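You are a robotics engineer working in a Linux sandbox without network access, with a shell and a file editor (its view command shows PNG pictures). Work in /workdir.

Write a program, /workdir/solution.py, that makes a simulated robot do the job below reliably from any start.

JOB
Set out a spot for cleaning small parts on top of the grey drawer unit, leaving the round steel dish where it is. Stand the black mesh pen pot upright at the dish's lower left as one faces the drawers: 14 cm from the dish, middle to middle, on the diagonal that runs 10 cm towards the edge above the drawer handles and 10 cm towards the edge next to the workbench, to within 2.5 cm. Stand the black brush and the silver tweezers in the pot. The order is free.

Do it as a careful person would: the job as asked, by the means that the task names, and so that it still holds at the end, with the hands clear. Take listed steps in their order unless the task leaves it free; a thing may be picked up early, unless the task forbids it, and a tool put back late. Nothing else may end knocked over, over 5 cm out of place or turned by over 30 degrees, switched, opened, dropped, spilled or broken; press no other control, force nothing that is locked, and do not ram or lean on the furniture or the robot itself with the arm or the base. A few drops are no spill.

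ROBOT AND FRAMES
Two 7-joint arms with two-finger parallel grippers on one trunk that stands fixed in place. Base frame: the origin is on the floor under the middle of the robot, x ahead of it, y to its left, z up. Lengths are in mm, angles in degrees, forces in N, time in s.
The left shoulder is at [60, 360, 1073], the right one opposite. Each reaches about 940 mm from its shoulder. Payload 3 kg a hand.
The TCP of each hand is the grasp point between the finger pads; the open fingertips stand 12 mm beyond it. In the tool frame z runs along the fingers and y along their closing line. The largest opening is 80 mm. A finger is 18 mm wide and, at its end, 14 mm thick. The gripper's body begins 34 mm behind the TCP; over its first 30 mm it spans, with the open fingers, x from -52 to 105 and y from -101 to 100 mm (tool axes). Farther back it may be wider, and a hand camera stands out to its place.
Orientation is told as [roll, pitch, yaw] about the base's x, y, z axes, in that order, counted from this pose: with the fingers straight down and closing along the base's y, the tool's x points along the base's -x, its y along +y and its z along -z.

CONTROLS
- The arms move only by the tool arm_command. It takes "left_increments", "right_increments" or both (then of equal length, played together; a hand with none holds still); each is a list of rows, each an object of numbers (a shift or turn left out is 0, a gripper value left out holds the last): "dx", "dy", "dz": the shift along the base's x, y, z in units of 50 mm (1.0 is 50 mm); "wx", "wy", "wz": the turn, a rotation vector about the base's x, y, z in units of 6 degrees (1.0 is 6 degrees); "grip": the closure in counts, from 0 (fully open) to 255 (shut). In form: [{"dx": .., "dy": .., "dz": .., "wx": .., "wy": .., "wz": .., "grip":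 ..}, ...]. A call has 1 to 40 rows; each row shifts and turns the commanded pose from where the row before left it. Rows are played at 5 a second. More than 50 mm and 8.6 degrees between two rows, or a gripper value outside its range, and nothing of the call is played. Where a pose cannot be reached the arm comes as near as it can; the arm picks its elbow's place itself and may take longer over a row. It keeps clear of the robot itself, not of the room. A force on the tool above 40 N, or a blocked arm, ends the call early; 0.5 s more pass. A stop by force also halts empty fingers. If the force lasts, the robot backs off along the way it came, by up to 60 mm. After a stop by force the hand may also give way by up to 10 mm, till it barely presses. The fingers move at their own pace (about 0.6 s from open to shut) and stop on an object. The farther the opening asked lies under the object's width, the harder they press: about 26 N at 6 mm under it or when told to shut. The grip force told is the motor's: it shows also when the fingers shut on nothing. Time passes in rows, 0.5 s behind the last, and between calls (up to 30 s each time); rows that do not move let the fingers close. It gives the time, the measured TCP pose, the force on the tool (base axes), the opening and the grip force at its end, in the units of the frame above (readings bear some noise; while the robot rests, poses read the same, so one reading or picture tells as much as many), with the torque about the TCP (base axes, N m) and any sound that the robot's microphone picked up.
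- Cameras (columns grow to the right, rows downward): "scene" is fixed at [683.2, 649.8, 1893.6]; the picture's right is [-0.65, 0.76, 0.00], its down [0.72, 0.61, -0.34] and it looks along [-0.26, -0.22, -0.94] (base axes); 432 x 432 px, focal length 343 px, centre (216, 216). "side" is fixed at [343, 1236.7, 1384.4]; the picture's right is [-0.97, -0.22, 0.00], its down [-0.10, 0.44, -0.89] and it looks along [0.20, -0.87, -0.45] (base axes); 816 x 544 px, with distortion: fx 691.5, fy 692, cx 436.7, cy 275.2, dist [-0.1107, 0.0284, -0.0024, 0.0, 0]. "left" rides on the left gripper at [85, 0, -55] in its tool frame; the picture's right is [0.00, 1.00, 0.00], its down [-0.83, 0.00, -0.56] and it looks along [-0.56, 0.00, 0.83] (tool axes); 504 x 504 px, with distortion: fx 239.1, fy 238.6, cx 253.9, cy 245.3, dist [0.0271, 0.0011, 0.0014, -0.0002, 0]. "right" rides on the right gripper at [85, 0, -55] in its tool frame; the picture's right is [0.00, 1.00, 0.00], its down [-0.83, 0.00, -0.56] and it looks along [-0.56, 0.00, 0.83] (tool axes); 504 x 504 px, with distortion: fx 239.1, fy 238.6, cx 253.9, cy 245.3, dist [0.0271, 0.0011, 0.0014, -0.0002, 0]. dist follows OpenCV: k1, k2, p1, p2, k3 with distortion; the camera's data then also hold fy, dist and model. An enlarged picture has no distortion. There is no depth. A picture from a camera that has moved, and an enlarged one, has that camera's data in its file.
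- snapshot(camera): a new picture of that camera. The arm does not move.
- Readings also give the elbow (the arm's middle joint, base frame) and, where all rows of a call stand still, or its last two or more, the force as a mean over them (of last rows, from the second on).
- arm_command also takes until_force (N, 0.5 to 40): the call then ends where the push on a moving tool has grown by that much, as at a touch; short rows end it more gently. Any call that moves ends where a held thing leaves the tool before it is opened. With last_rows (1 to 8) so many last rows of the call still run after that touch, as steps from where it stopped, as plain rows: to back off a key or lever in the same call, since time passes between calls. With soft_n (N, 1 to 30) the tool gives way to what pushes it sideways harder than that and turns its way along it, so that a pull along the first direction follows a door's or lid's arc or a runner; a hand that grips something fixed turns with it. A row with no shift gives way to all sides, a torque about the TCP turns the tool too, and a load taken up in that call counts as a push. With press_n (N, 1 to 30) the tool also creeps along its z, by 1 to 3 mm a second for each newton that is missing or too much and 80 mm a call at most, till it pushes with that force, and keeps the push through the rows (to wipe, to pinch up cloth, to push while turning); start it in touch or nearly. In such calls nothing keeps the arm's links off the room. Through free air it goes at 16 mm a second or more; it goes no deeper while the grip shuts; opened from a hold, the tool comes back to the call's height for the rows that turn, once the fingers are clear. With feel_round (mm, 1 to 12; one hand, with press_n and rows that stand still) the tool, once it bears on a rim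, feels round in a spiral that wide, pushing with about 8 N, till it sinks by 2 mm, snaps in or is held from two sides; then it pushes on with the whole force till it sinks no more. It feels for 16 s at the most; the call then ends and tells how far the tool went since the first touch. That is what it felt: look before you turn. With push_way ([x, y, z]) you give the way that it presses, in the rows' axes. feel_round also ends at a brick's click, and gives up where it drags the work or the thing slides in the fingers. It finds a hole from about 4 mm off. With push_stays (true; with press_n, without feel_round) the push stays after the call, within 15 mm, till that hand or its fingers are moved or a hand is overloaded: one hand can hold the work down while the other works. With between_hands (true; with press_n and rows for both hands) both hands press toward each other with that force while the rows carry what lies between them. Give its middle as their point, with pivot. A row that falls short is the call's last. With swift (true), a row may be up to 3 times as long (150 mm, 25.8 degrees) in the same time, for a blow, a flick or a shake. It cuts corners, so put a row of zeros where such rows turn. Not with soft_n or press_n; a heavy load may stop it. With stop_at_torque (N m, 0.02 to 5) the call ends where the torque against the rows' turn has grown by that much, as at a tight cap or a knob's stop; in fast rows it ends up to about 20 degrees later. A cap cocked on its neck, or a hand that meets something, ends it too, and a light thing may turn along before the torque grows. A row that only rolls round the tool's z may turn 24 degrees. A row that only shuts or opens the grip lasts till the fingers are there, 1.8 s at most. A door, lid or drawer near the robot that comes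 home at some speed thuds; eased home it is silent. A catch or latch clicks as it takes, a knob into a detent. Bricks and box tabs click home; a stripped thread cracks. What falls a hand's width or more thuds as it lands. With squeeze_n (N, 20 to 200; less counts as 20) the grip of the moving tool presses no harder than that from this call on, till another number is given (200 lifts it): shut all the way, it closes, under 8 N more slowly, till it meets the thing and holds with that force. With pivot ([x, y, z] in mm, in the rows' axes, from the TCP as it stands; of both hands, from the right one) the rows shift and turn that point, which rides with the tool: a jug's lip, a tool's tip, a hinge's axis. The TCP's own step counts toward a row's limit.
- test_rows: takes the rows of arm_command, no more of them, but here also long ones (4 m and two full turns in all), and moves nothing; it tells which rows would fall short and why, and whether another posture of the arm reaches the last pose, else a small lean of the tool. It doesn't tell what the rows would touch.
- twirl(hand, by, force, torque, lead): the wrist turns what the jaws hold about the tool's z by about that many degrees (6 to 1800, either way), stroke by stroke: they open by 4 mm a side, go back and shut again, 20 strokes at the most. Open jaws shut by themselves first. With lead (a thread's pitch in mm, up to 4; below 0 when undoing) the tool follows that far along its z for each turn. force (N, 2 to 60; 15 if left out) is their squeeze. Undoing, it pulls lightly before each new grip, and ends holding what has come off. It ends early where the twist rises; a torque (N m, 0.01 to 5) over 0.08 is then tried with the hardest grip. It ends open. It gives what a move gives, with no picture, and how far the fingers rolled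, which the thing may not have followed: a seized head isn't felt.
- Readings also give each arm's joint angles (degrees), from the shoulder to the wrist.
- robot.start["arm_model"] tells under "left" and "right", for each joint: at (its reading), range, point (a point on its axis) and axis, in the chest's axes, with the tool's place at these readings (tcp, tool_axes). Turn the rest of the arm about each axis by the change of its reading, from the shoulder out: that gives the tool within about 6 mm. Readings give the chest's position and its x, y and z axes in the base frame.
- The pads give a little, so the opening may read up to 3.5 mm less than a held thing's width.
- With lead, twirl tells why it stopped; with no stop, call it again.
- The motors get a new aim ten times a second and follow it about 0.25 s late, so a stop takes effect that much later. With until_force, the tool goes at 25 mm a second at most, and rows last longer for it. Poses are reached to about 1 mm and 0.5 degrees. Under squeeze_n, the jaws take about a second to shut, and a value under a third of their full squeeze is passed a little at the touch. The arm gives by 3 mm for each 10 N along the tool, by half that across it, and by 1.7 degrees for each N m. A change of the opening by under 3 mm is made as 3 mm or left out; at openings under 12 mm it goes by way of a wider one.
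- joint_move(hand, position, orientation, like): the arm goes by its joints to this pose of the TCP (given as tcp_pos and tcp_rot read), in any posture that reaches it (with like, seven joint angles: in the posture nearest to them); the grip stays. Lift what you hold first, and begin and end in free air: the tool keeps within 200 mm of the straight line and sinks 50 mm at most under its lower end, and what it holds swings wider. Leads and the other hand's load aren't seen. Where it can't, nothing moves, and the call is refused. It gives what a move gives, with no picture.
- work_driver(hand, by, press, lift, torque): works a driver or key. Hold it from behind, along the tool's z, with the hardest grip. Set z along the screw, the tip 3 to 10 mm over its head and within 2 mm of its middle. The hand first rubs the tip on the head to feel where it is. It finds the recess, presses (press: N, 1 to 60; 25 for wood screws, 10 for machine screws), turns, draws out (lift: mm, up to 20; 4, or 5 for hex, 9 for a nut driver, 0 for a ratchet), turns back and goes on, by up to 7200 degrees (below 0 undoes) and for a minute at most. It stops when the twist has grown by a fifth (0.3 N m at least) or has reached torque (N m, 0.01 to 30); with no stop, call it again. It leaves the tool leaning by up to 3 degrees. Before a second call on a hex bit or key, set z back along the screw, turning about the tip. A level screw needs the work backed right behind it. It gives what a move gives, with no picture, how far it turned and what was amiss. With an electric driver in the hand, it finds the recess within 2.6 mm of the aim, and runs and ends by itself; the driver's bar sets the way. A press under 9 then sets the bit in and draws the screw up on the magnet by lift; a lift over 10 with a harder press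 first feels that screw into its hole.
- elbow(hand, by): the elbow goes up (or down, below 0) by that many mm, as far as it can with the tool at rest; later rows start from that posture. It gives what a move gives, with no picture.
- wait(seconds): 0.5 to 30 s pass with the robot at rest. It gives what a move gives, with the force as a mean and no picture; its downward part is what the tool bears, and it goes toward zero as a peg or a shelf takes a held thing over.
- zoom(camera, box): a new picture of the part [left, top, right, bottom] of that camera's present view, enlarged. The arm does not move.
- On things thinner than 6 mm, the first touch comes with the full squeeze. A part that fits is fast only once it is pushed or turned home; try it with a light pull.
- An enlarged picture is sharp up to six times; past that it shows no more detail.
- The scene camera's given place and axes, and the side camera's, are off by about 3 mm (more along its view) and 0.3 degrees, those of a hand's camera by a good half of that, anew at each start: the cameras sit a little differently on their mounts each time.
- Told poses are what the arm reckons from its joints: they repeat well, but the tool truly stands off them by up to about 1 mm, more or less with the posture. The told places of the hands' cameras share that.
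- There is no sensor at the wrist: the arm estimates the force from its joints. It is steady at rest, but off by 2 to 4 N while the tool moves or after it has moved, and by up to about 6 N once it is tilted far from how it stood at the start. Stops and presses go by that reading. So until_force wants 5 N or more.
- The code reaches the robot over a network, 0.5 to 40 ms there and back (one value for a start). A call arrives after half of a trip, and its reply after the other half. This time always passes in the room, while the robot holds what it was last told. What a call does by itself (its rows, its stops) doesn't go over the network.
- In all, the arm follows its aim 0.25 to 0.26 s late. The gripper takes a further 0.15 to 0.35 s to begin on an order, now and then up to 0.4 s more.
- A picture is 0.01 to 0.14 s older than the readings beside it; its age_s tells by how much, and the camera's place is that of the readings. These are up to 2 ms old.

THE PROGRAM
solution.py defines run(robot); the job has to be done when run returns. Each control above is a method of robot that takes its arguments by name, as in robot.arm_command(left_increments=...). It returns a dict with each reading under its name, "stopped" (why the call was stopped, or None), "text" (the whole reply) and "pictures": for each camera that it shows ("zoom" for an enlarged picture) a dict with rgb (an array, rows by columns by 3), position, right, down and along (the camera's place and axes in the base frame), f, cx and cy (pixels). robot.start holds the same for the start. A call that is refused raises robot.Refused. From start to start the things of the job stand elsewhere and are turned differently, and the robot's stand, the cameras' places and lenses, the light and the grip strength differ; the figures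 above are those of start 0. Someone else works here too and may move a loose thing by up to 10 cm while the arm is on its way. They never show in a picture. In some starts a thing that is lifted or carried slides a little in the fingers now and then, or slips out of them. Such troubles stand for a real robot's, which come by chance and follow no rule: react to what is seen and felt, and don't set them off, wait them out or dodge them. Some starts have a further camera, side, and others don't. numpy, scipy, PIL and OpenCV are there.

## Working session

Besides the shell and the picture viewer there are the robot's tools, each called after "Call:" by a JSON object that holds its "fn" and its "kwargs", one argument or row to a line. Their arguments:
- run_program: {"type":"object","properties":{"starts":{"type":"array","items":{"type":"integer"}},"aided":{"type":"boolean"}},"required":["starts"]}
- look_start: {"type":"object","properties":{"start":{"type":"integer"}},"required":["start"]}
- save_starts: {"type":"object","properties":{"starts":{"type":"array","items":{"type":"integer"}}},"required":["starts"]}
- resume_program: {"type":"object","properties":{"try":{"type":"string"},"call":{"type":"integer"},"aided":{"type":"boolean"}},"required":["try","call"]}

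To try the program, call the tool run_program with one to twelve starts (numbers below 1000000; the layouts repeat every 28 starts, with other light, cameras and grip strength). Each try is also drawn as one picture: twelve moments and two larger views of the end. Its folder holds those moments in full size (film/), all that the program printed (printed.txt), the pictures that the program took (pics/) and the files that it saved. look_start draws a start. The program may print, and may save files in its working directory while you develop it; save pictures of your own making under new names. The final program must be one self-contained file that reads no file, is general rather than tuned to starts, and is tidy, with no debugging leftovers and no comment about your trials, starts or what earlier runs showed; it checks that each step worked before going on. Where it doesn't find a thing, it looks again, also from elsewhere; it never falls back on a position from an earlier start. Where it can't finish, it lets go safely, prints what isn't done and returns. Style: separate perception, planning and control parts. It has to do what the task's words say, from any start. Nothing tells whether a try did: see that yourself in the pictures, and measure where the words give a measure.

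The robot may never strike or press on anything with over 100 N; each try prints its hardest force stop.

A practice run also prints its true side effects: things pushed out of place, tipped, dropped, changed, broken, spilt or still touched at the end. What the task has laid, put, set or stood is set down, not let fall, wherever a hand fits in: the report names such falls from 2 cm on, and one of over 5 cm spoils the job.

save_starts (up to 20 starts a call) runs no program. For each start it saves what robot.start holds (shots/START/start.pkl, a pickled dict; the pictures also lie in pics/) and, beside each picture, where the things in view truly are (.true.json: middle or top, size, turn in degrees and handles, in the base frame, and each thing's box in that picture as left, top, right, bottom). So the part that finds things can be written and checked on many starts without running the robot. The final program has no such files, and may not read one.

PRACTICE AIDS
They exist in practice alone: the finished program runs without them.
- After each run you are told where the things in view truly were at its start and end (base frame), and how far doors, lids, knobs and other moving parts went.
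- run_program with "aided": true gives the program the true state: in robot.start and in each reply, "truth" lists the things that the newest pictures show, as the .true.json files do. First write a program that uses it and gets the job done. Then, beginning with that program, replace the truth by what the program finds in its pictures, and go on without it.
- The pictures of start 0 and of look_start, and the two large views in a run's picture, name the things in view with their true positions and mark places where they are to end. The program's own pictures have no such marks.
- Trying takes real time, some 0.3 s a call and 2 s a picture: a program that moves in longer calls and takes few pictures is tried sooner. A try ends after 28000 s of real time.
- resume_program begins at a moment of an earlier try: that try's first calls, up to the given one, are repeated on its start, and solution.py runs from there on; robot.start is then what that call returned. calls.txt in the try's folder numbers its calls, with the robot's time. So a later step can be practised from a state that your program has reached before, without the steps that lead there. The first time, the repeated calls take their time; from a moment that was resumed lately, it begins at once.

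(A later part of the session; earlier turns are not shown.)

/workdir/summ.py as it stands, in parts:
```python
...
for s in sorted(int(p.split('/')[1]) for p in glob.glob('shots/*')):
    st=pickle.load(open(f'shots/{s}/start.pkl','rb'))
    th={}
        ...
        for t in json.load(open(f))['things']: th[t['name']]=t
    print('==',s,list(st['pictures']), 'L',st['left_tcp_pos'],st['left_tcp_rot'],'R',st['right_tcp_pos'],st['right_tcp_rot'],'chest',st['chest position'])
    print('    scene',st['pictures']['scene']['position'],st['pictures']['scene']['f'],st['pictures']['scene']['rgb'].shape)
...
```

```bash
cd /workdir; mkdir -p view; cat > mont.py <<'E'
import pickle,sys,cv2,numpy as np
def lab(im,t):
    im=im.copy(); cv2.putText(im,str(t),(4,18),0,0.6,(255,0,0),2); return im
def mont(ims,cols,out,size=None):
    if size: ims=[cv2.resize(i,size,interpolation=cv2.INTER_AREA) for i in ims]
    while len(ims)%cols: ims.append(np.zeros_like(ims[0]))
    m=np.vstack([np.hstack(ims[i:i+cols]) for i in range(0,len(ims),cols)])
    cv2.imwrite(out,m[...,::-1])
if __name__=='__main__':
    S={s:pickle.load(open(f'shots/{s}/start.pkl','rb')) for s in range(20)}
    mont([lab(S[s]['pictures']['scene']['rgb'],s) for s in range(0,12)],4,'view/scene_a.png',(432,432))
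    mont([lab(S[s]['pictures']['scene']['rgb'],s) for s in range(12,20)],4,'view/scene_b.png',(432,432))
    mont([lab(S[s]['pictures']['side']['rgb'],s) for s in range(0,20)],4,'view/side.png',(480,320))
    mont([lab(S[s]['pictures'][c]['rgb'],f'{s}{c}') for s in range(1,7) for c in('right','left')],4,'view/hand_a.png',(504,504))
    for s in S: print(s,{c:(p['rgb'].shape,p['f'],np.round(p['position']).tolist()) for c,p in S[s]['pictures'].items() if c in('side','left')})
E
python3 mont.py
```

```text
0 {'left': ((504, 504, 3), 239.1, [238.0, 410.0, 1187.0]), 'side': ((544, 816, 3), 691.5, [343.0, 1237.0, 1384.0])}
1 {'left': ((504, 504, 3), 239.1, [529.0, 252.0, 1268.0]), 'side': ((544, 816, 3), 686.8, [658.0, 780.0, 1383.0])}
2 {'left': ((504, 504, 3), 239.1, [531.0, 45.0, 1226.0]), 'side': ((544, 816, 3), 695.5, [304.0, 727.0, 1258.0])}
3 {'left': ((504, 504, 3), 239.1, [483.0, 249.0, 1257.0]), 'side': ((544, 816, 3), 666.0, [358.0, 780.0, 1371.0])}
4 {'left': ((504, 504, 3), 239.1, [397.0, 59.0, 1261.0]), 'side': ((544, 816, 3), 650.3, [1279.0, 421.0, 1218.0])}
5 {'left': ((504, 504, 3), 239.1, [517.0, 283.0, 1196.0]), 'side': ((544, 816, 3), 695.5, [53.0, 622.0, 1188.0])}
6 {'left': ((504, 504, 3), 239.1, [493.0, 119.0, 1239.0]), 'side': ((544, 816, 3), 695.5, [51.0, 640.0, 1280.0])}
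7 {'left': ((504, 504, 3), 239.1, [558.0, 237.0, 1178.0]), 'side': ((544, 816, 3), 695.5, [135.0, 1044.0, 1448.0])}
8 {'left': ((504, 504, 3), 239.1, [431.0, 120.0, 1238.0]), 'side': ((544, 816, 3), 695.5, [304.0, 821.0, 1287.0])}
9 {'left': ((504, 504, 3), 239.1, [249.0, 30.0, 1202.0]), 'side': ((544, 816, 3), 662.5, [1188.0, 562.0, 1384.0])}
10 {'left': ((504, 504, 3), 239.1, [418.0, 218.0, 1192.0]), 'side': ((544, 816, 3), 695.5, [299.0, 807.0, 1256.0])}
11 {'left': ((504, 504, 3), 239.1, [455.0, 209.0, 1195.0]), 'side': ((544, 816, 3), 682.5, [305.0, 845.0, 1290.0])}
12 {'left': ((504, 504, 3), 239.1, [518.0, 113.0, 1272.0]), 'side': ((544, 816, 3), 693.4, [210.0, 750.0, 1387.0])}
13 {'left': ((504, 504, 3), 239.1, [372.0, 239.0, 1238.0]), 'side': ((544, 816, 3), 695.5, [272.0, 792.0, 1263.0])}
14 {'left': ((504, 504, 3), 239.1, [498.0, 118.0, 1217.0]), 'side': ((544, 816, 3), 646.8, [1239.0, 486.0, 1396.0])}
15 {'left': ((504, 504, 3), 239.1, [512.0, 164.0, 1269.0]), 'side': ((544, 816, 3), 680.9, [898.0, 749.0, 1391.0])}
16 {'left': ((504, 504, 3), 239.1, [443.0, 149.0, 1270.0]), 'side': ((544, 816, 3), 695.5, [112.0, 725.0, 1213.0])}
17 {'left': ((504, 504, 3), 239.1, [501.0, 210.0, 1166.0]), 'side': ((544, 816, 3), 695.5, [161.0, -805.0, 1256.0])}
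18 {'left': ((504, 504, 3), 239.1, [412.0, 130.0, 1179.0]), 'side': ((544, 816, 3), 684.0, [244.0, 665.0, 1385.0])}
19 {'left': ((504, 504, 3), 239.1, [516.0, 169.0, 1244.0]), 'side': ((544, 816, 3), 675.8, [243.0, 794.0, 1216.0])}
```

View /workdir/view/scene_a.png

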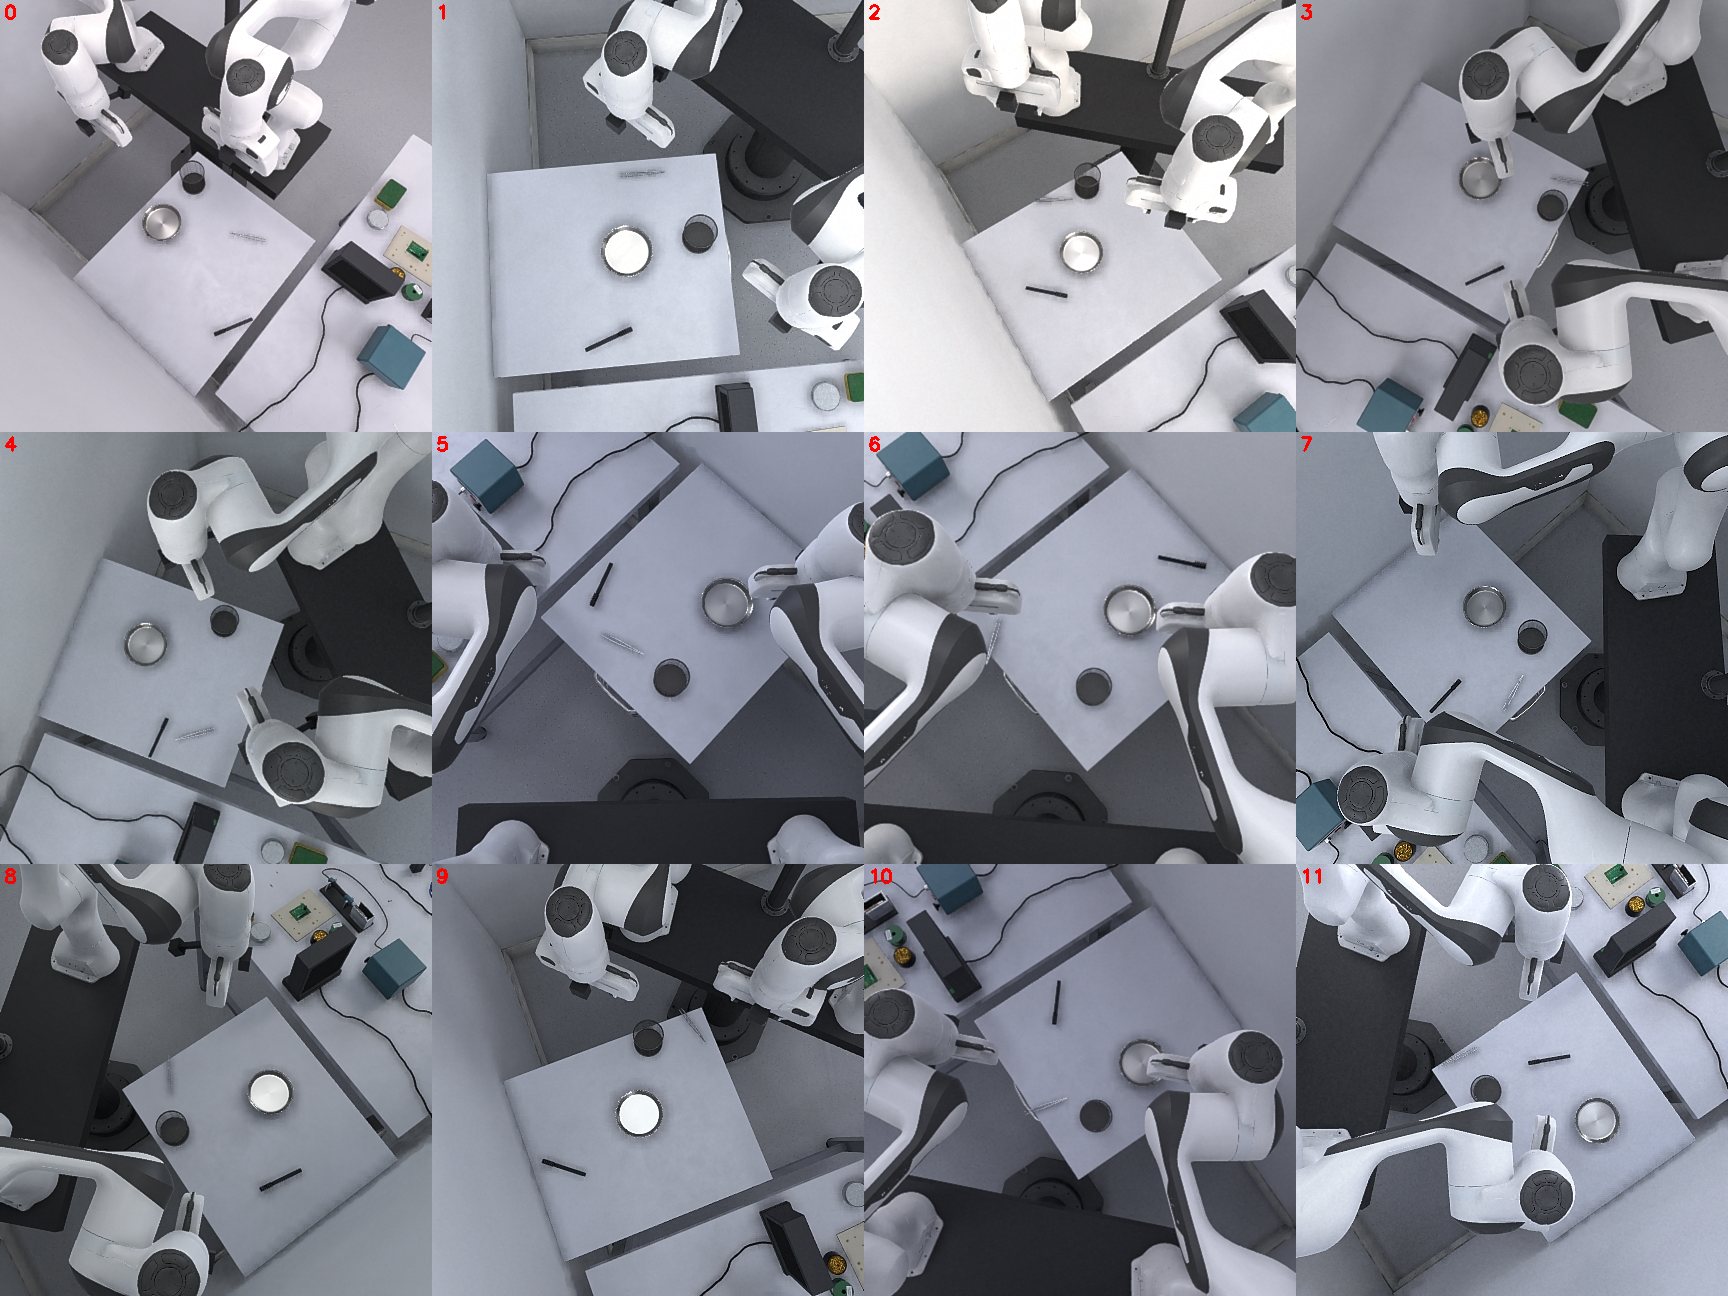

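View /workdir/view/side.png

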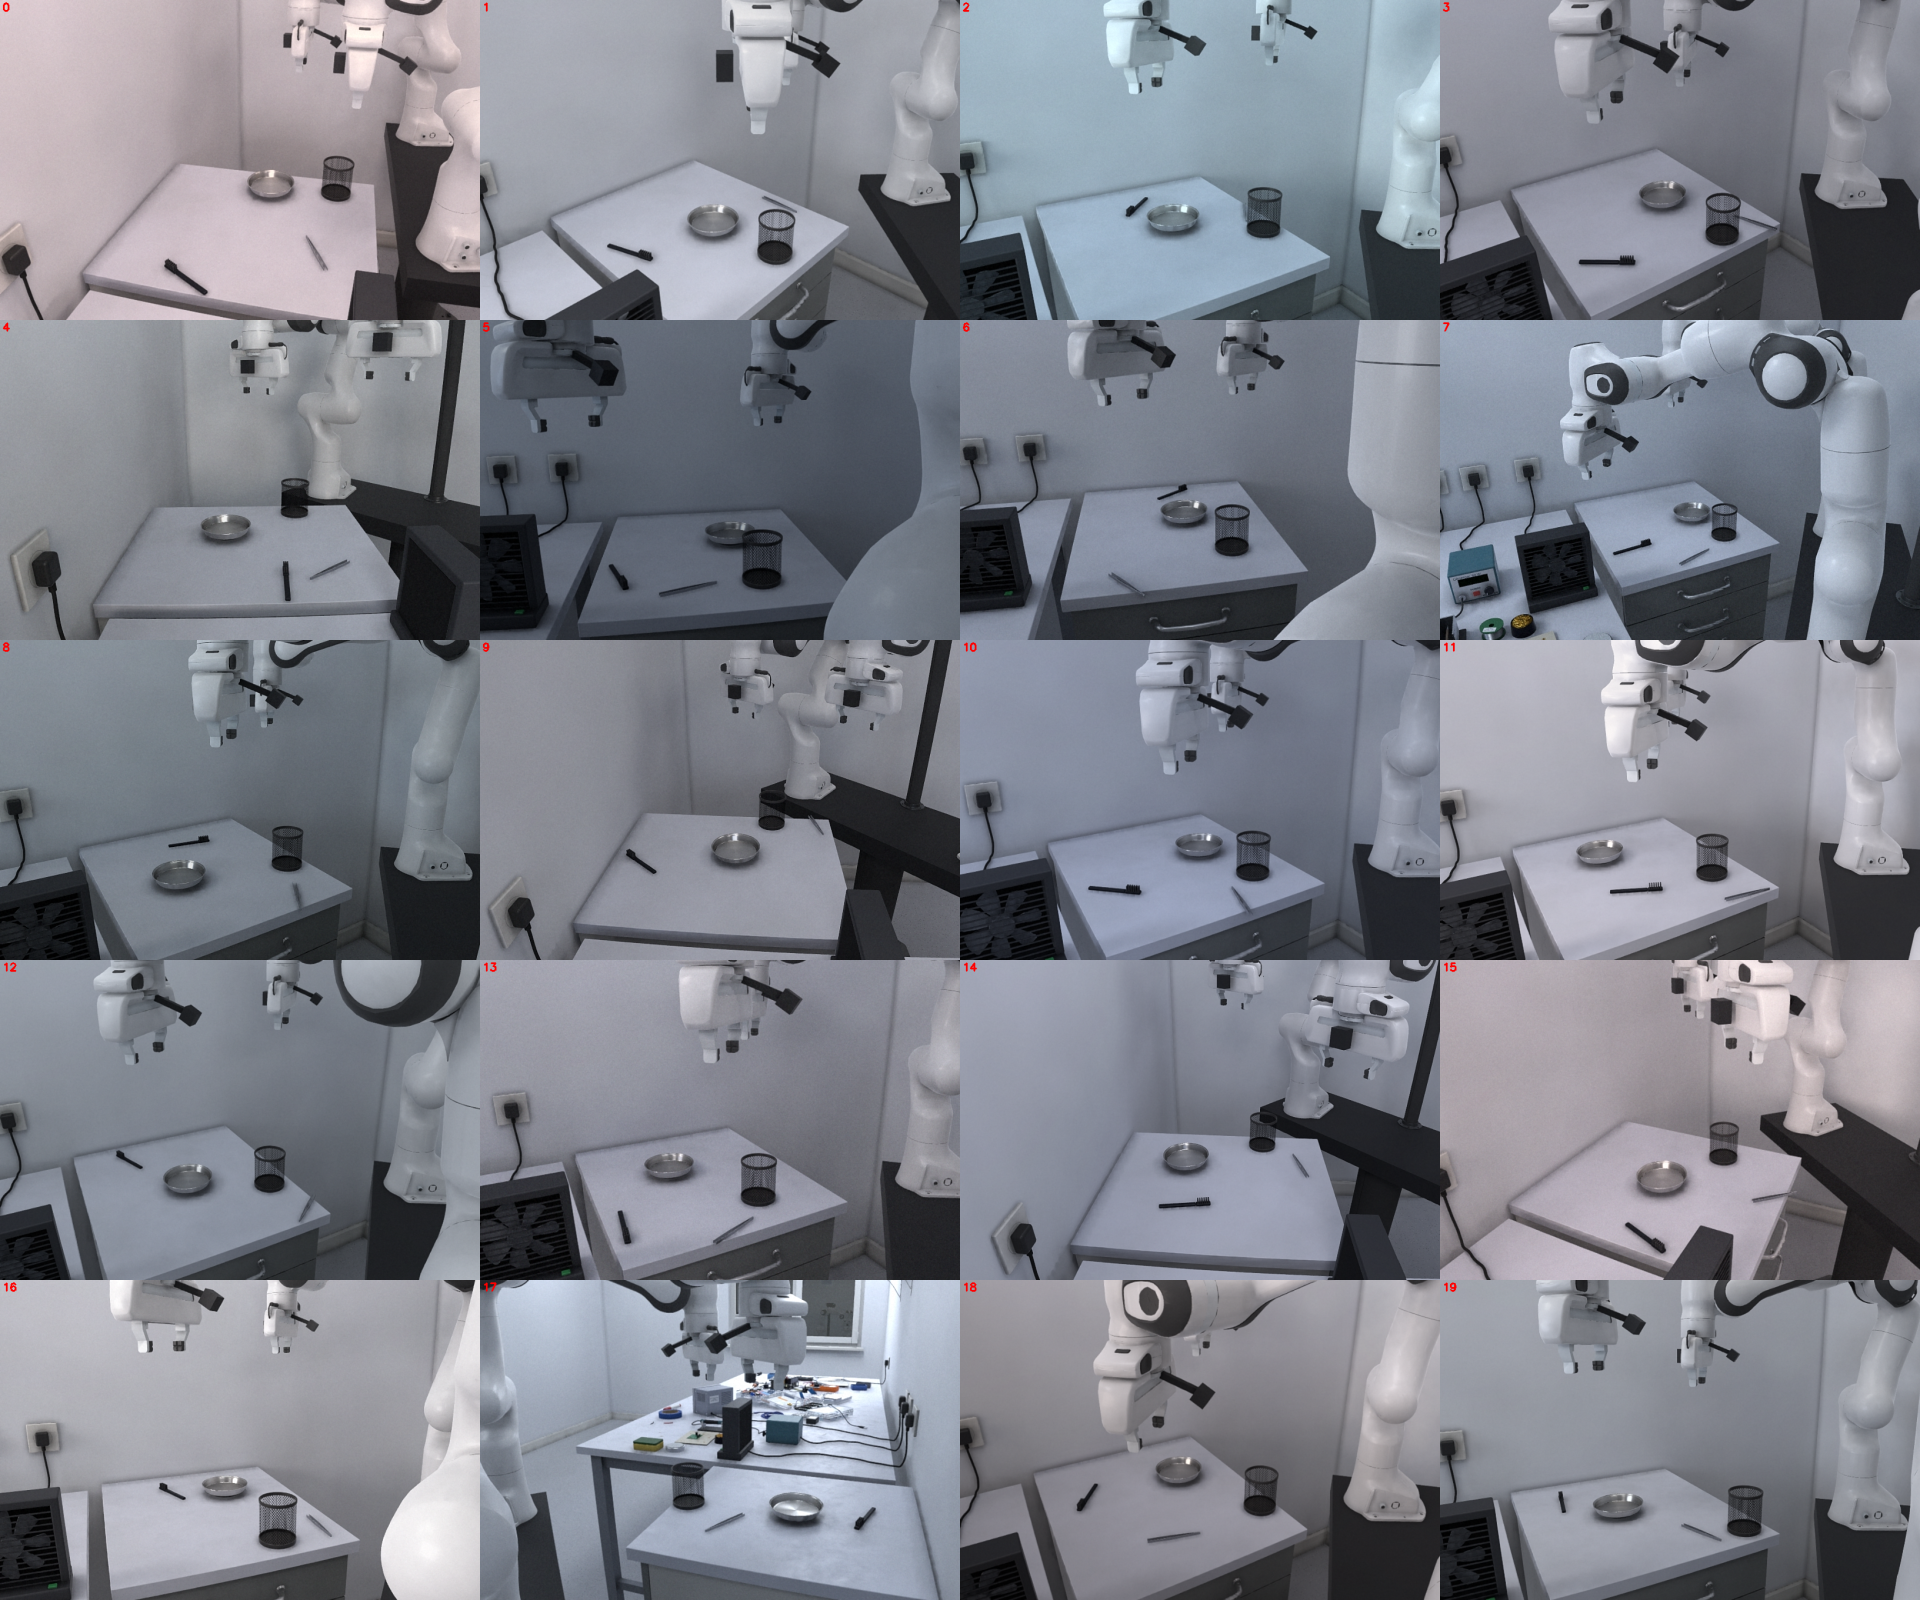

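View /workdir/view/hand_a.png

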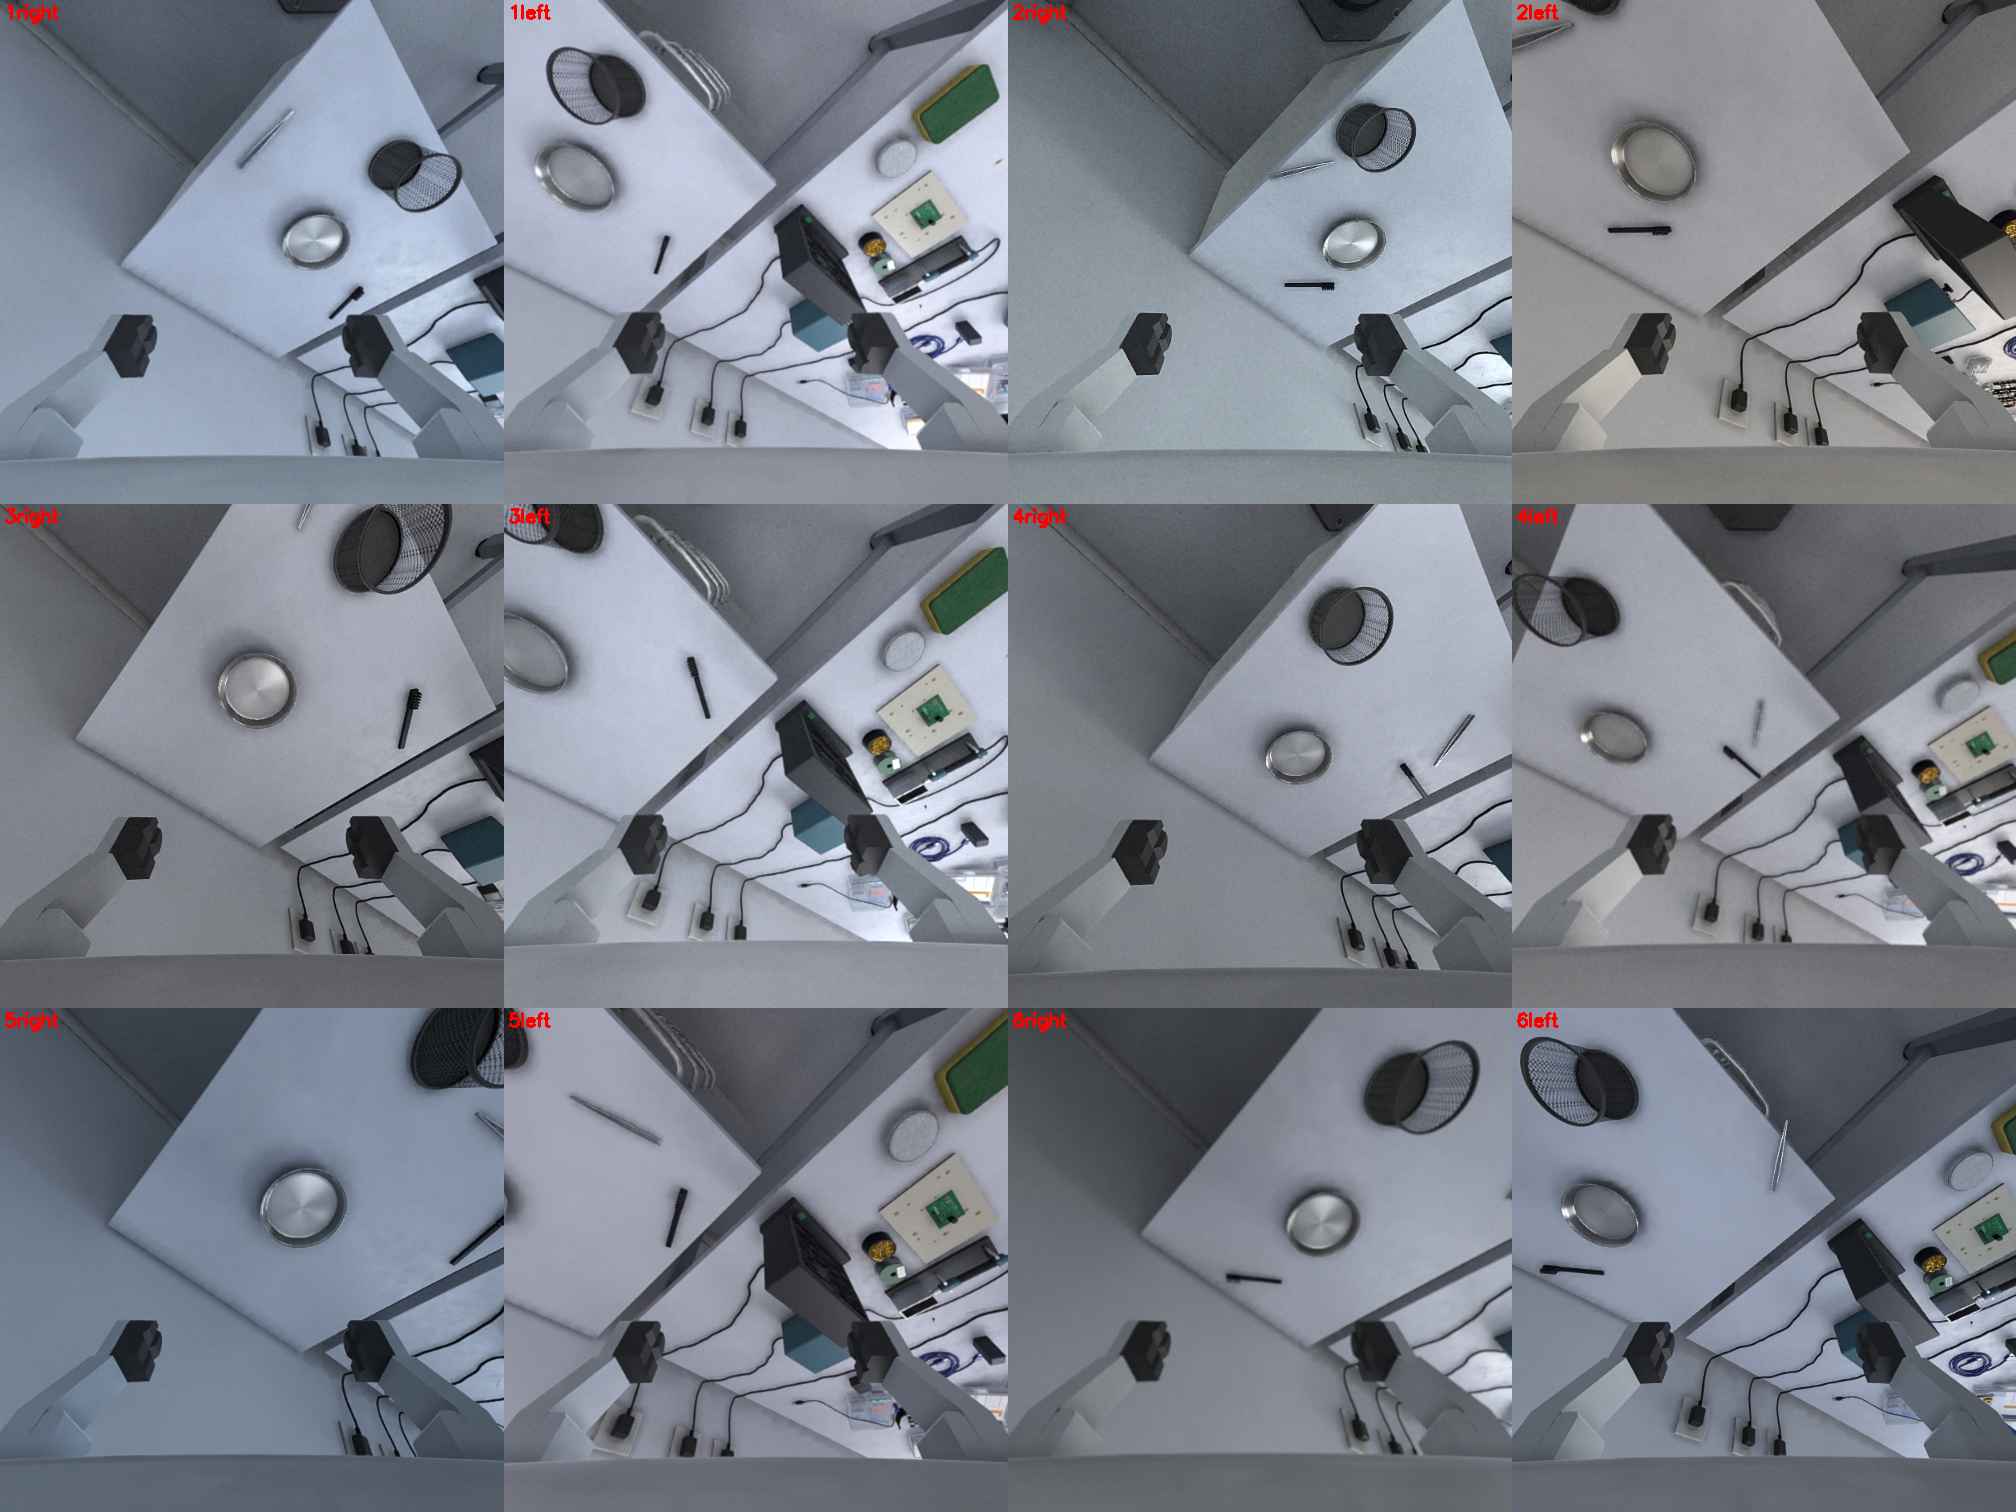

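```bash
cd /workdir; cat > solution.py <<'E'
import numpy as np, pickle, time
from scipy.spatial.transform import Rotation as Rot
def proj(p,X):
    d=np.array(X,float)-p['position']
    return np.array([p['cx']+p['f']*d@p['right']/(d@p['along']),p['cy']+p['f']*d@p['down']/(d@p['along'])])
def run(robot):
    T={t['name']:t for t in robot.start['truth']}
    print(robot.start['truth'])
    st=robot.start
    def zoom(cam,pic,X,half):
        u,v=proj(pic,X)
        r=robot.zoom(camera=cam,box=[int(u-half),int(v-half),int(u+half),int(v+half)])
        print('zoom',r['text'],{c:{a:(b if a!='rgb' else b.shape) for a,b in p.items()} for c,p in r['pictures'].items()}, list(r))
    zoom('scene',st['pictures']['scene'],T['top of the drawer unit']['top'],120)
    for n in('tweezers','antistatic brush','pen pot'):
        zoom('side',st['pictures']['side'],T[n]['centre'],55)
    zoom('side',st['pictures']['side'],np.array(st['left_tcp_pos'])+[0,0,60],100)
    r=robot.test_rows(left_increments=[dict(dx=2,dz=-2)]);print(r)
    r=robot.test_rows(left_increments=[dict(dx=8,dz=-2),dict(dx=8,wy=3)]);print(r)
    pos=np.array(st['left_tcp_pos'])
    for n,h in(('tweezers',900),('antistatic brush',900),('pen pot',1000),('steel parts dish',950)):
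        tgt=np.array(T[n]['centre'],float);tgt[2]=h
        if n=='pen pot':
            r=robot.arm_command(left_increments=[dict(dz=1)]*2);pos=np.array(r['left_tcp_pos'])
        d=tgt-pos;k=int(np.linalg.norm(d)/45)+1
        r=robot.arm_command(left_increments=[dict(dx=d[0]/50/k,dy=d[1]/50/k,dz=d[2]/50/k)]*k, right_increments=[dict(dy=-0.5 if n=='tweezers' else 0)]*k)
        print(r['text'],list(r['pictures']),list(r))
        pos=np.array(r['left_tcp_pos'])
        r=robot.snapshot(camera='left');print(r['text'])
        zoom('left',r['pictures']['left'],T[n]['centre'],110)
    r=robot.arm_command(left_increments=[dict(grip=255)]);print(r['text'])
    r=robot.snapshot(camera='left')
    r=robot.arm_command(left_increments=[dict(grip=128)]);print(r['text'])
    r=robot.snapshot(camera='left')
    r=robot.arm_command(left_increments=[dict(wz=1.25)]*12);print(r['text'])
    zoom('side',st['pictures']['side'],np.array(r['left_tcp_pos'])+[0,0,60],100)
    r=robot.elbow(hand='left',by=-50);print(r['text'])
E
```

```text
(no output)
```

Call:
{"fn": "run_program", "kwargs": {
  "starts": [0],
  "aided": true
}}

```text
start 0: the program ran to its end; ended at 19 s after 27 calls; force stops 0; side effects: none; picture: runs/002_start0/film.png
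truly, at the start (base frame, mm): pen pot middle [346.0, 257.0, 849.0], turned 73.0 degrees; top of the drawer unit top [540.0, 440.0, 800.0], turned 180.0 degrees; antistatic brush middle [625.0, 664.0, 809.0], turned -28.0 degrees; tweezers middle [375.0, 520.0, 803.0], turned 117.0 degrees; steel parts dish middle [525.0, 277.0, 815.0], turned 180.0 degrees
truly, at the end (base frame, mm): pen pot middle [346.0, 257.0, 849.0], turned 73.0 degrees; top of the drawer unit top [540.0, 440.0, 800.0], turned 180.0 degrees; antistatic brush middle [625.0, 664.0, 809.0], turned -28.0 degrees; tweezers middle [375.0, 520.0, 803.0], turned 117.0 degrees; steel parts dish middle [525.0, 277.0, 815.0], turned 180.0 degrees; top drawer middle [475.0, 440.0, 693.0], slid to 0.0 (shut 0.0, open 475.0); second drawer middle [475.0, 440.0, 569.0], slid to 0.0 (shut 0.0, open 475.0)
truly, parts that move: top drawer slides from 0 (shut) to 475 (open) mm: 0 at the start, 0 to 0 on the way, 0 at the end; second drawer slides from 0 (shut) to 475 (open) mm: 0 at the start, 0 to 0 on the way, 0 at the end
mean force: [0.05, 1.81, 0.99]
left_torque: [-0.22, -0.04, -0.08]
left_opening: 40.0
left_grip_force: 0.0
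left_joint angles: [6.4, -2.6, 3.9, 141.4, 0.3, 41.2, 9.9]
left_elbow: [127.0, 346.8, 1392.0]
right_tcp_pos: [477.0, -62.7, 1113.8]
right_tcp_rot: [0.0, 0.0, 0.0]
right_ft_force: [-0.5, 0.3, 0.9]
right_mean force: [-0.47, 0.34, 0.91]
right_torque: [-0.05, 0.1, -0.07]
right_opening: 80.0
right_grip_force: 0.0
right_joint angles: [35.4, -7.8, 0.1, 121.1, 0.0, 66.6, 35.5]
right_elbow: [91.9, -337.1, 1397.1]
left joints allow a turn about the tool's z of: [220.0, -110.0]
chest position: [-0.1, -0.0, 1073.1]
chest axes: [[1.0, 0.0, 0.0], [0.0, 1.0, 0.0], [0.0, 0.0, 1.0]]
time: 16.4
left_tcp_pos: [523.7, 276.5, 950.8]
left_tcp_rot: [-0.2, -0.1, 90.0]
left_ft_force: [0.3, 1.2, -0.3]
left_torque: [-0.04, -0.02, 0.01]
left_opening: 40.0
left_grip_force: 0.0
left_joint angles: [4.0, -2.7, 6.3, 141.5, 0.3, 41.0, 100.0]
left_elbow: [126.1, 346.0, 1392.0]
right_tcp_pos: [477.1, -62.7, 1113.8]
right_tcp_rot: [0.0, 0.0, 0.0]
right_ft_force: [-0.4, 0.4, 0.9]
right_torque: [-0.06, 0.1, -0.08]
right_opening: 80.0
right_grip_force: 0.1
right_joint angles: [35.4, -7.8, 0.1, 121.1, 0.0, 66.6, 35.5]
right_elbow: [91.9, -337.1, 1397.1]
left joints allow a turn about the tool's z of: [310.0, -20.0]
chest position: [-0.0, -0.0, 1073.1]
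chest axes: [[1.0, 0.0, -0.0001], [0.0, 1.0, 0.0001], [0.0001, -0.0001, 1.0]]
zoom 2.69 times; it has an f, cx and cy of its own {'zoom': {'position': array([ 343. , 1236.7, 1384.4]), 'right': array([-0.9746, -0.2242,  0.    ]), 'down': array([-0.1019,  0.4429, -0.8908]), 'along': array([ 0.1997, -0.8681, -0.4545]), 'f': 1859.2, 'cx': 339.0, 'cy': 472.0, 'age_s': 0.033, 'rgb': (542, 816, 3)}} ['stopped', 'text', '2.69 times; it has an f, cx and cy of its own', 'truth', 'pictures']
time: 19.1
left_tcp_pos: [523.5, 276.5, 950.9]
left_tcp_rot: [-0.2, 0.0, 89.8]
left_ft_force: [0.5, 0.6, 0.1]
left_torque: [-0.04, -0.01, -0.05]
left_opening: 40.0
left_grip_force: 0.0
left_joint angles: [-76.1, -32.4, 85.8, 138.8, 42.4, 52.3, 69.6]
left_elbow: [100.1, 180.9, 1343.0]
right_tcp_pos: [477.0, -62.8, 1113.8]
right_tcp_rot: [0.0, 0.0, 0.0]
right_ft_force: [-1.2, 0.3, 1.1]
right_torque: [-0.15, 0.07, -0.01]
right_opening: 80.0
right_grip_force: 0.1
right_joint angles: [35.4, -7.8, 0.1, 121.1, 0.0, 66.7, 35.5]
right_elbow: [91.9, -337.1, 1397.1]
chest position: [-0.1, -0.2, 1073.1]
chest axes: [[1.0, -0.0001, 0.0], [0.0001, 1.0, 0.0002], [0.0, -0.0002, 1.0]]
```

```bash
cd /workdir; ls runs/002_start0 runs/002_start0/pics | tr '\n' ' '; cat runs/002_start0/calls.txt | cut -c1-150; grep -v "^right_\|^chest\|^left_torque" runs/002_start0/printed.txt | cut -c1-700 | sed -n 2,50p
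```

```text
runs/002_start0: calls.txt film film.png pics printed.txt solution.py  runs/002_start0/pics: 000_left.json 000_left.png 000_right.json 000_right.png 000_scene.json 000_scene.png 000_side.json 000_side.png 001_zoom.json 001_zoom.png 002_zoom.json 002_zoom.png 003_zoom.json 003_zoom.png 004_zoom.json 004_zoom.png 005_zoom.json 005_zoom.png 009_left.json 009_left.png 010_zoom.json 010_zoom.png 012_left.json 012_left.png 013_zoom.json 013_zoom.png 017_left.json 017_left.png 018_zoom.json 018_zoom.png 021_left.json 021_left.png 022_zoom.json 022_zoom.png 024_left.json 024_left.png 026_left.json 026_left.png 029_zoom.json 029_zoom.png 1 0.1 s zoom
2 0.1 s zoom
3 0.1 s zoom
4 0.2 s zoom
5 0.2 s zoom
6 0.2 s test_rows
7 0.3 s test_rows
8 2.1 s arm_command
9 2.2 s snapshot
10 2.2 s zoom
11 4.1 s arm_command
12 4.1 s snapshot
13 4.2 s zoom
14 5.1 s arm_command
15 8.6 s arm_command
16 8.6 s snapshot
17 8.6 s zoom
18 10.9 s arm_command
19 10.9 s snapshot
20 10.9 s zoom
21 12.3 s arm_command
22 12.3 s snapshot
23 13.4 s arm_command
24 13.4 s snapshot
25 16.4 s arm_command
26 16.4 s zoom
27 19.1 s elbow
zoom 1.80 times; it has an f, cx and cy of its own {'zoom': {'position': array([ 683.2,  649.8, 1893.6]), 'right': array([-0.6458,  0.7635,  0.    ]), 'down': array([ 0.7173,  0.6068, -0.3426]), 'along': array([-0.2616, -0.2213, -0.9395]), 'f': 617.3, 'cx': 253.8, 'cy': 136.8, 'age_s': 0.016, 'rgb': (432, 432, 3)}} ['stopped', 'text', '1.80 times; it has an f, cx and cy of its own', 'truth', 'pictures']
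zoom 4.78 times; it has an f, cx and cy of its own {'zoom': {'position': array([ 343. , 1236.7, 1384.4]), 'right': array([-0.9746, -0.2242,  0.    ]), 'down': array([-0.1019,  0.4429, -0.8908]), 'along': array([ 0.1997, -0.8681, -0.4545]), 'f': 3305.7, 'cx': -73.4, 'cy': -464.3, 'age_s': 0.029, 'rgb': (542, 816, 3)}} ['stopped', 'text', '4.78 times; it has an f, cx and cy of its own', 'truth', 'pictures']
zoom 4.70 times; it has an f, cx and cy of its own {'zoom': {'position': array([ 343. , 1236.7, 1384.4]), 'right': array([-0.9746, -0.2242,  0.    ]), 'down': array([-0.1019,  0.4429, -0.8908]), 'along': array([ 0.1997, -0.8681, -0.4545]), 'f': 3251.0, 'cx': 1005.3, 'cy': -661.5, 'age_s': 0.036, 'rgb': (542, 816, 3)}} ['stopped', 'text', '4.70 times; it has an f, cx and cy of its own', 'truth', 'pictures']
zoom 4.88 times; it has an f, cx and cy of its own {'zoom': {'position': array([ 343. , 1236.7, 1384.4]), 'right': array([-0.9746, -0.2242,  0.    ]), 'down': array([-0.1019,  0.4429, -0.8908]), 'along': array([ 0.1997, -0.8681, -0.4545]), 'f': 3376.0, 'cx': -262.8, 'cy': 137.8, 'age_s': 0.043, 'rgb': (542, 816, 3)}} ['stopped', 'text', '4.88 times; it has an f, cx and cy of its own', 'truth', 'pictures']
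zoom 2.61 times; it has an f, cx and cy of its own {'zoom': {'position': array([ 343. , 1236.7, 1384.4]), 'right': array([-0.9746, -0.2242,  0.    ]), 'down': array([-0.1019,  0.4429, -0.8908]), 'along': array([ 0.1997, -0.8681, -0.4545]), 'f': 1802.3, 'cx': -66.2, 'cy': 716.9, 'age_s': 0.016, 'rgb': (542, 816, 3)}} ['stopped', 'text', '2.61 times; it has an f, cx and cy of its own', 'truth', 'pictures']
{'stopped': None, 'text': 'every row is in reach', 'every row is in reach': '', 'truth': [{'name': 'pen pot', 'centre': [346.0, 257.0, 849.0], 'size': [80.0, 80.0, 98.0], 'yaw': 73.0, 'tilt': 0, 'foot_top_z': [800.0, 898.0]}, {'name': 'top of the drawer unit', 'top': [540.0, 440.0, 800.0], 'size': [560.0, 480.0], 'yaw': 180.0}, {'name': 'antistatic brush', 'centre': [625.0, 664.0, 809.0], 'size': [126.0, 13.0, 19.0], 'yaw': -28.0, 'tilt': 0, 'foot_top_z': [800.0, 819.0]}, {'name': 'tweezers', 'centre': [375.0, 520.0, 803.0], 'size': [120.0, 10.0, 6.0], 'yaw': 117.0, 'tilt': 0, 'foot_top_z': [800.0, 806.0]}, {'name': 'steel parts dish', 'centre': [525.0, 277.0, 815.0], 'size': [130.0, 127.0, 
{'stopped': None, 'text': 'left hand would fall short: row 2 (row 2: the arm is stretched; short by 295.0 mm and 13.0 degrees; no clear posture reaches the last pose from here)', 'left hand would fall short': 'row 2 (row 2: the arm is stretched; short by 295.0 mm and 13.0 degrees; no clear posture reaches the last pose from here)', 'truth': [{'name': 'pen pot', 'centre': [346.0, 257.0, 849.0], 'size': [80.0, 80.0, 98.0], 'yaw': 73.0, 'tilt': 0, 'foot_top_z': [800.0, 898.0]}, {'name': 'top of the drawer unit', 'top': [540.0, 440.0, 800.0], 'size': [560.0, 480.0], 'yaw': 180.0}, {'name': 'antistatic brush', 'centre': [625.0, 664.0, 809.0], 'size': [126.0, 13.0, 19.0], 'yaw': -28.0, 'tilt':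 0, 
time: 2.1
left_tcp_pos: [375.6, 519.9, 900.0]
left_tcp_rot: [-0.1, 0.1, -0.1]
left_ft_force: [-0.1, -0.2, 0.8]
left_opening: 80.0
left_grip_force: 0.0
left_joint angles: [-10.0, -14.7, -19.1, 164.1, -9.4, 30.3, -20.4]
left_elbow: [51.1, 386.0, 1398.0]
left joints allow a turn about the tool's z of: [220.0, -150.0]
right joints allow a turn about the tool's z of: [80.0, -240.0]
taken
zoom 2.30 times; it has an f, cx and cy of its own {'zoom': {'position': array([290.7, 520.5, 954.5]), 'right': array([ 0.0012,  1.    , -0.0015]), 'down': array([ 8.274e-01, -2.000e-04,  5.616e-01]), 'along': array([ 0.5616, -0.0018, -0.8274]), 'f': 549.7, 'cx': 253.8, 'cy': 302.9, 'age_s': 0.013, 'rgb': (504, 504, 3)}} ['stopped', 'text', '2.30 times; it has an f, cx and cy of its own', 'truth', 'pictures']
time: 4.1
left_tcp_pos: [624.4, 664.0, 899.7]
left_tcp_rot: [-0.1, 0.2, -0.1]
left_ft_force: [0.6, 1.0, -0.7]
left_opening: 80.0
left_grip_force: 0.1
left_joint angles: [-12.3, 29.0, -17.5, 105.9, 11.5, 47.1, -35.7]
left_elbow: [271.9, 432.0, 1311.1]
left joints allow a turn about the tool's z of: [210.0, -180.0]
right joints allow a turn about the tool's z of: [80.0, -240.0]
taken
zoom 2.30 times; it has an f, cx and cy of its own {'zoom': {'position': array([539.6, 664.6, 954.2]), 'right': array([ 0.0012,  1.    , -0.0022]), 'down': array([8.286e-01, 3.000e-04, 5.599e-01]), 'along': array([ 0.5599, -0.0025, -0.8286]), 'f': 549.7, 'cx': 253.8, 'cy': 287.1, 'age_s': 0.029, 'rgb': (504, 504, 3)}} ['stopped', 'text', '2.30 times; it has an f, cx and cy of its own', 'truth', 'pictures']
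time: 8.6
left_tcp_pos: [346.8, 256.9, 1000.2]
left_tcp_rot: [0.0, 0.0, -0.1]
left_ft_force: [-0.3, 2.1, 0.7]
left_opening: 80.0
left_grip_force: 0.0
left_joint angles: [13.1, -40.6, 7.3, 166.5, 5.9, 54.1, 15.1]
left_elbow: [-81.9, 382.0, 1366.1]
left joints allow a turn about the tool's z of: [280.0, -150.0]
right joints allow a turn about the tool's z of: [80.0, -240.0]
taken
zoom 2.30 times; it has an f, cx and cy of its own {'zoom': {'position': array([ 261.9,  257.1, 1054.5]), 'right': array([ 9.e-04,  1.e+00, -8.e-04]), 'down': array([ 8.267e-01, -4.000e-04,  5.627e-01]), 'along': array([ 0.5627, -0.0011, -0.8267]), 'f': 550.7, 'cx': 251.7, 'cy': 368.7, 'age_s': 0.02, 'rgb': (504, 504, 3)}} ['stopped', 'text', '2.30 times; it has an f, cx and cy of its own', 'truth', 'pictures']
time: 10.9
left_tcp_pos: [523.6, 276.5, 950.7]
left_tcp_rot: [0.0, 0.0, -0.1]
left_ft_force: [0.1, 1.7, 1.0]
left_opening: 80.0
left_grip_force: 0.0
```

```bash
cd /workdir; cat > mm.py <<'E'
import sys,cv2,numpy as np
# usage: mm.py out cols w h files...
out,cols,w,h=sys.argv[1],int(sys.argv[2]),int(sys.argv[3]),int(sys.argv[4])
ims=[]
for f in sys.argv[5:]:
    i=cv2.imread(f); s=min(w/i.shape[1],h/i.shape[0]); i=cv2.resize(i,None,fx=s,fy=s,interpolation=cv2.INTER_AREA if s<1 else cv2.INTER_CUBIC)
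    c=np.zeros((h,w,3),np.uint8); c[:i.shape[0],:i.shape[1]]=i[:h,:w]
    cv2.putText(c,f.split('/')[-1][:-4],(4,16),0,0.5,(0,0,255),1); ims.append(c)
while len(ims)%cols: ims.append(np.zeros_like(ims[0]))
cv2.imwrite(out,np.vstack([np.hstack(ims[i:i+cols]) for i in range(0,len(ims),cols)]))
E
P=runs/002_start0/pics; python3 mm.py view/a.png 3 600 400 $P/00[1-5]_zoom.png $P/029_zoom.png;  python3 mm.py view/b.png 3 504 504 $P/010_zoom.png $P/013_zoom.png $P/018_zoom.png $P/022_zoom.png $P/024_left.png $P/009_left.png
```

```text
(no output)
```

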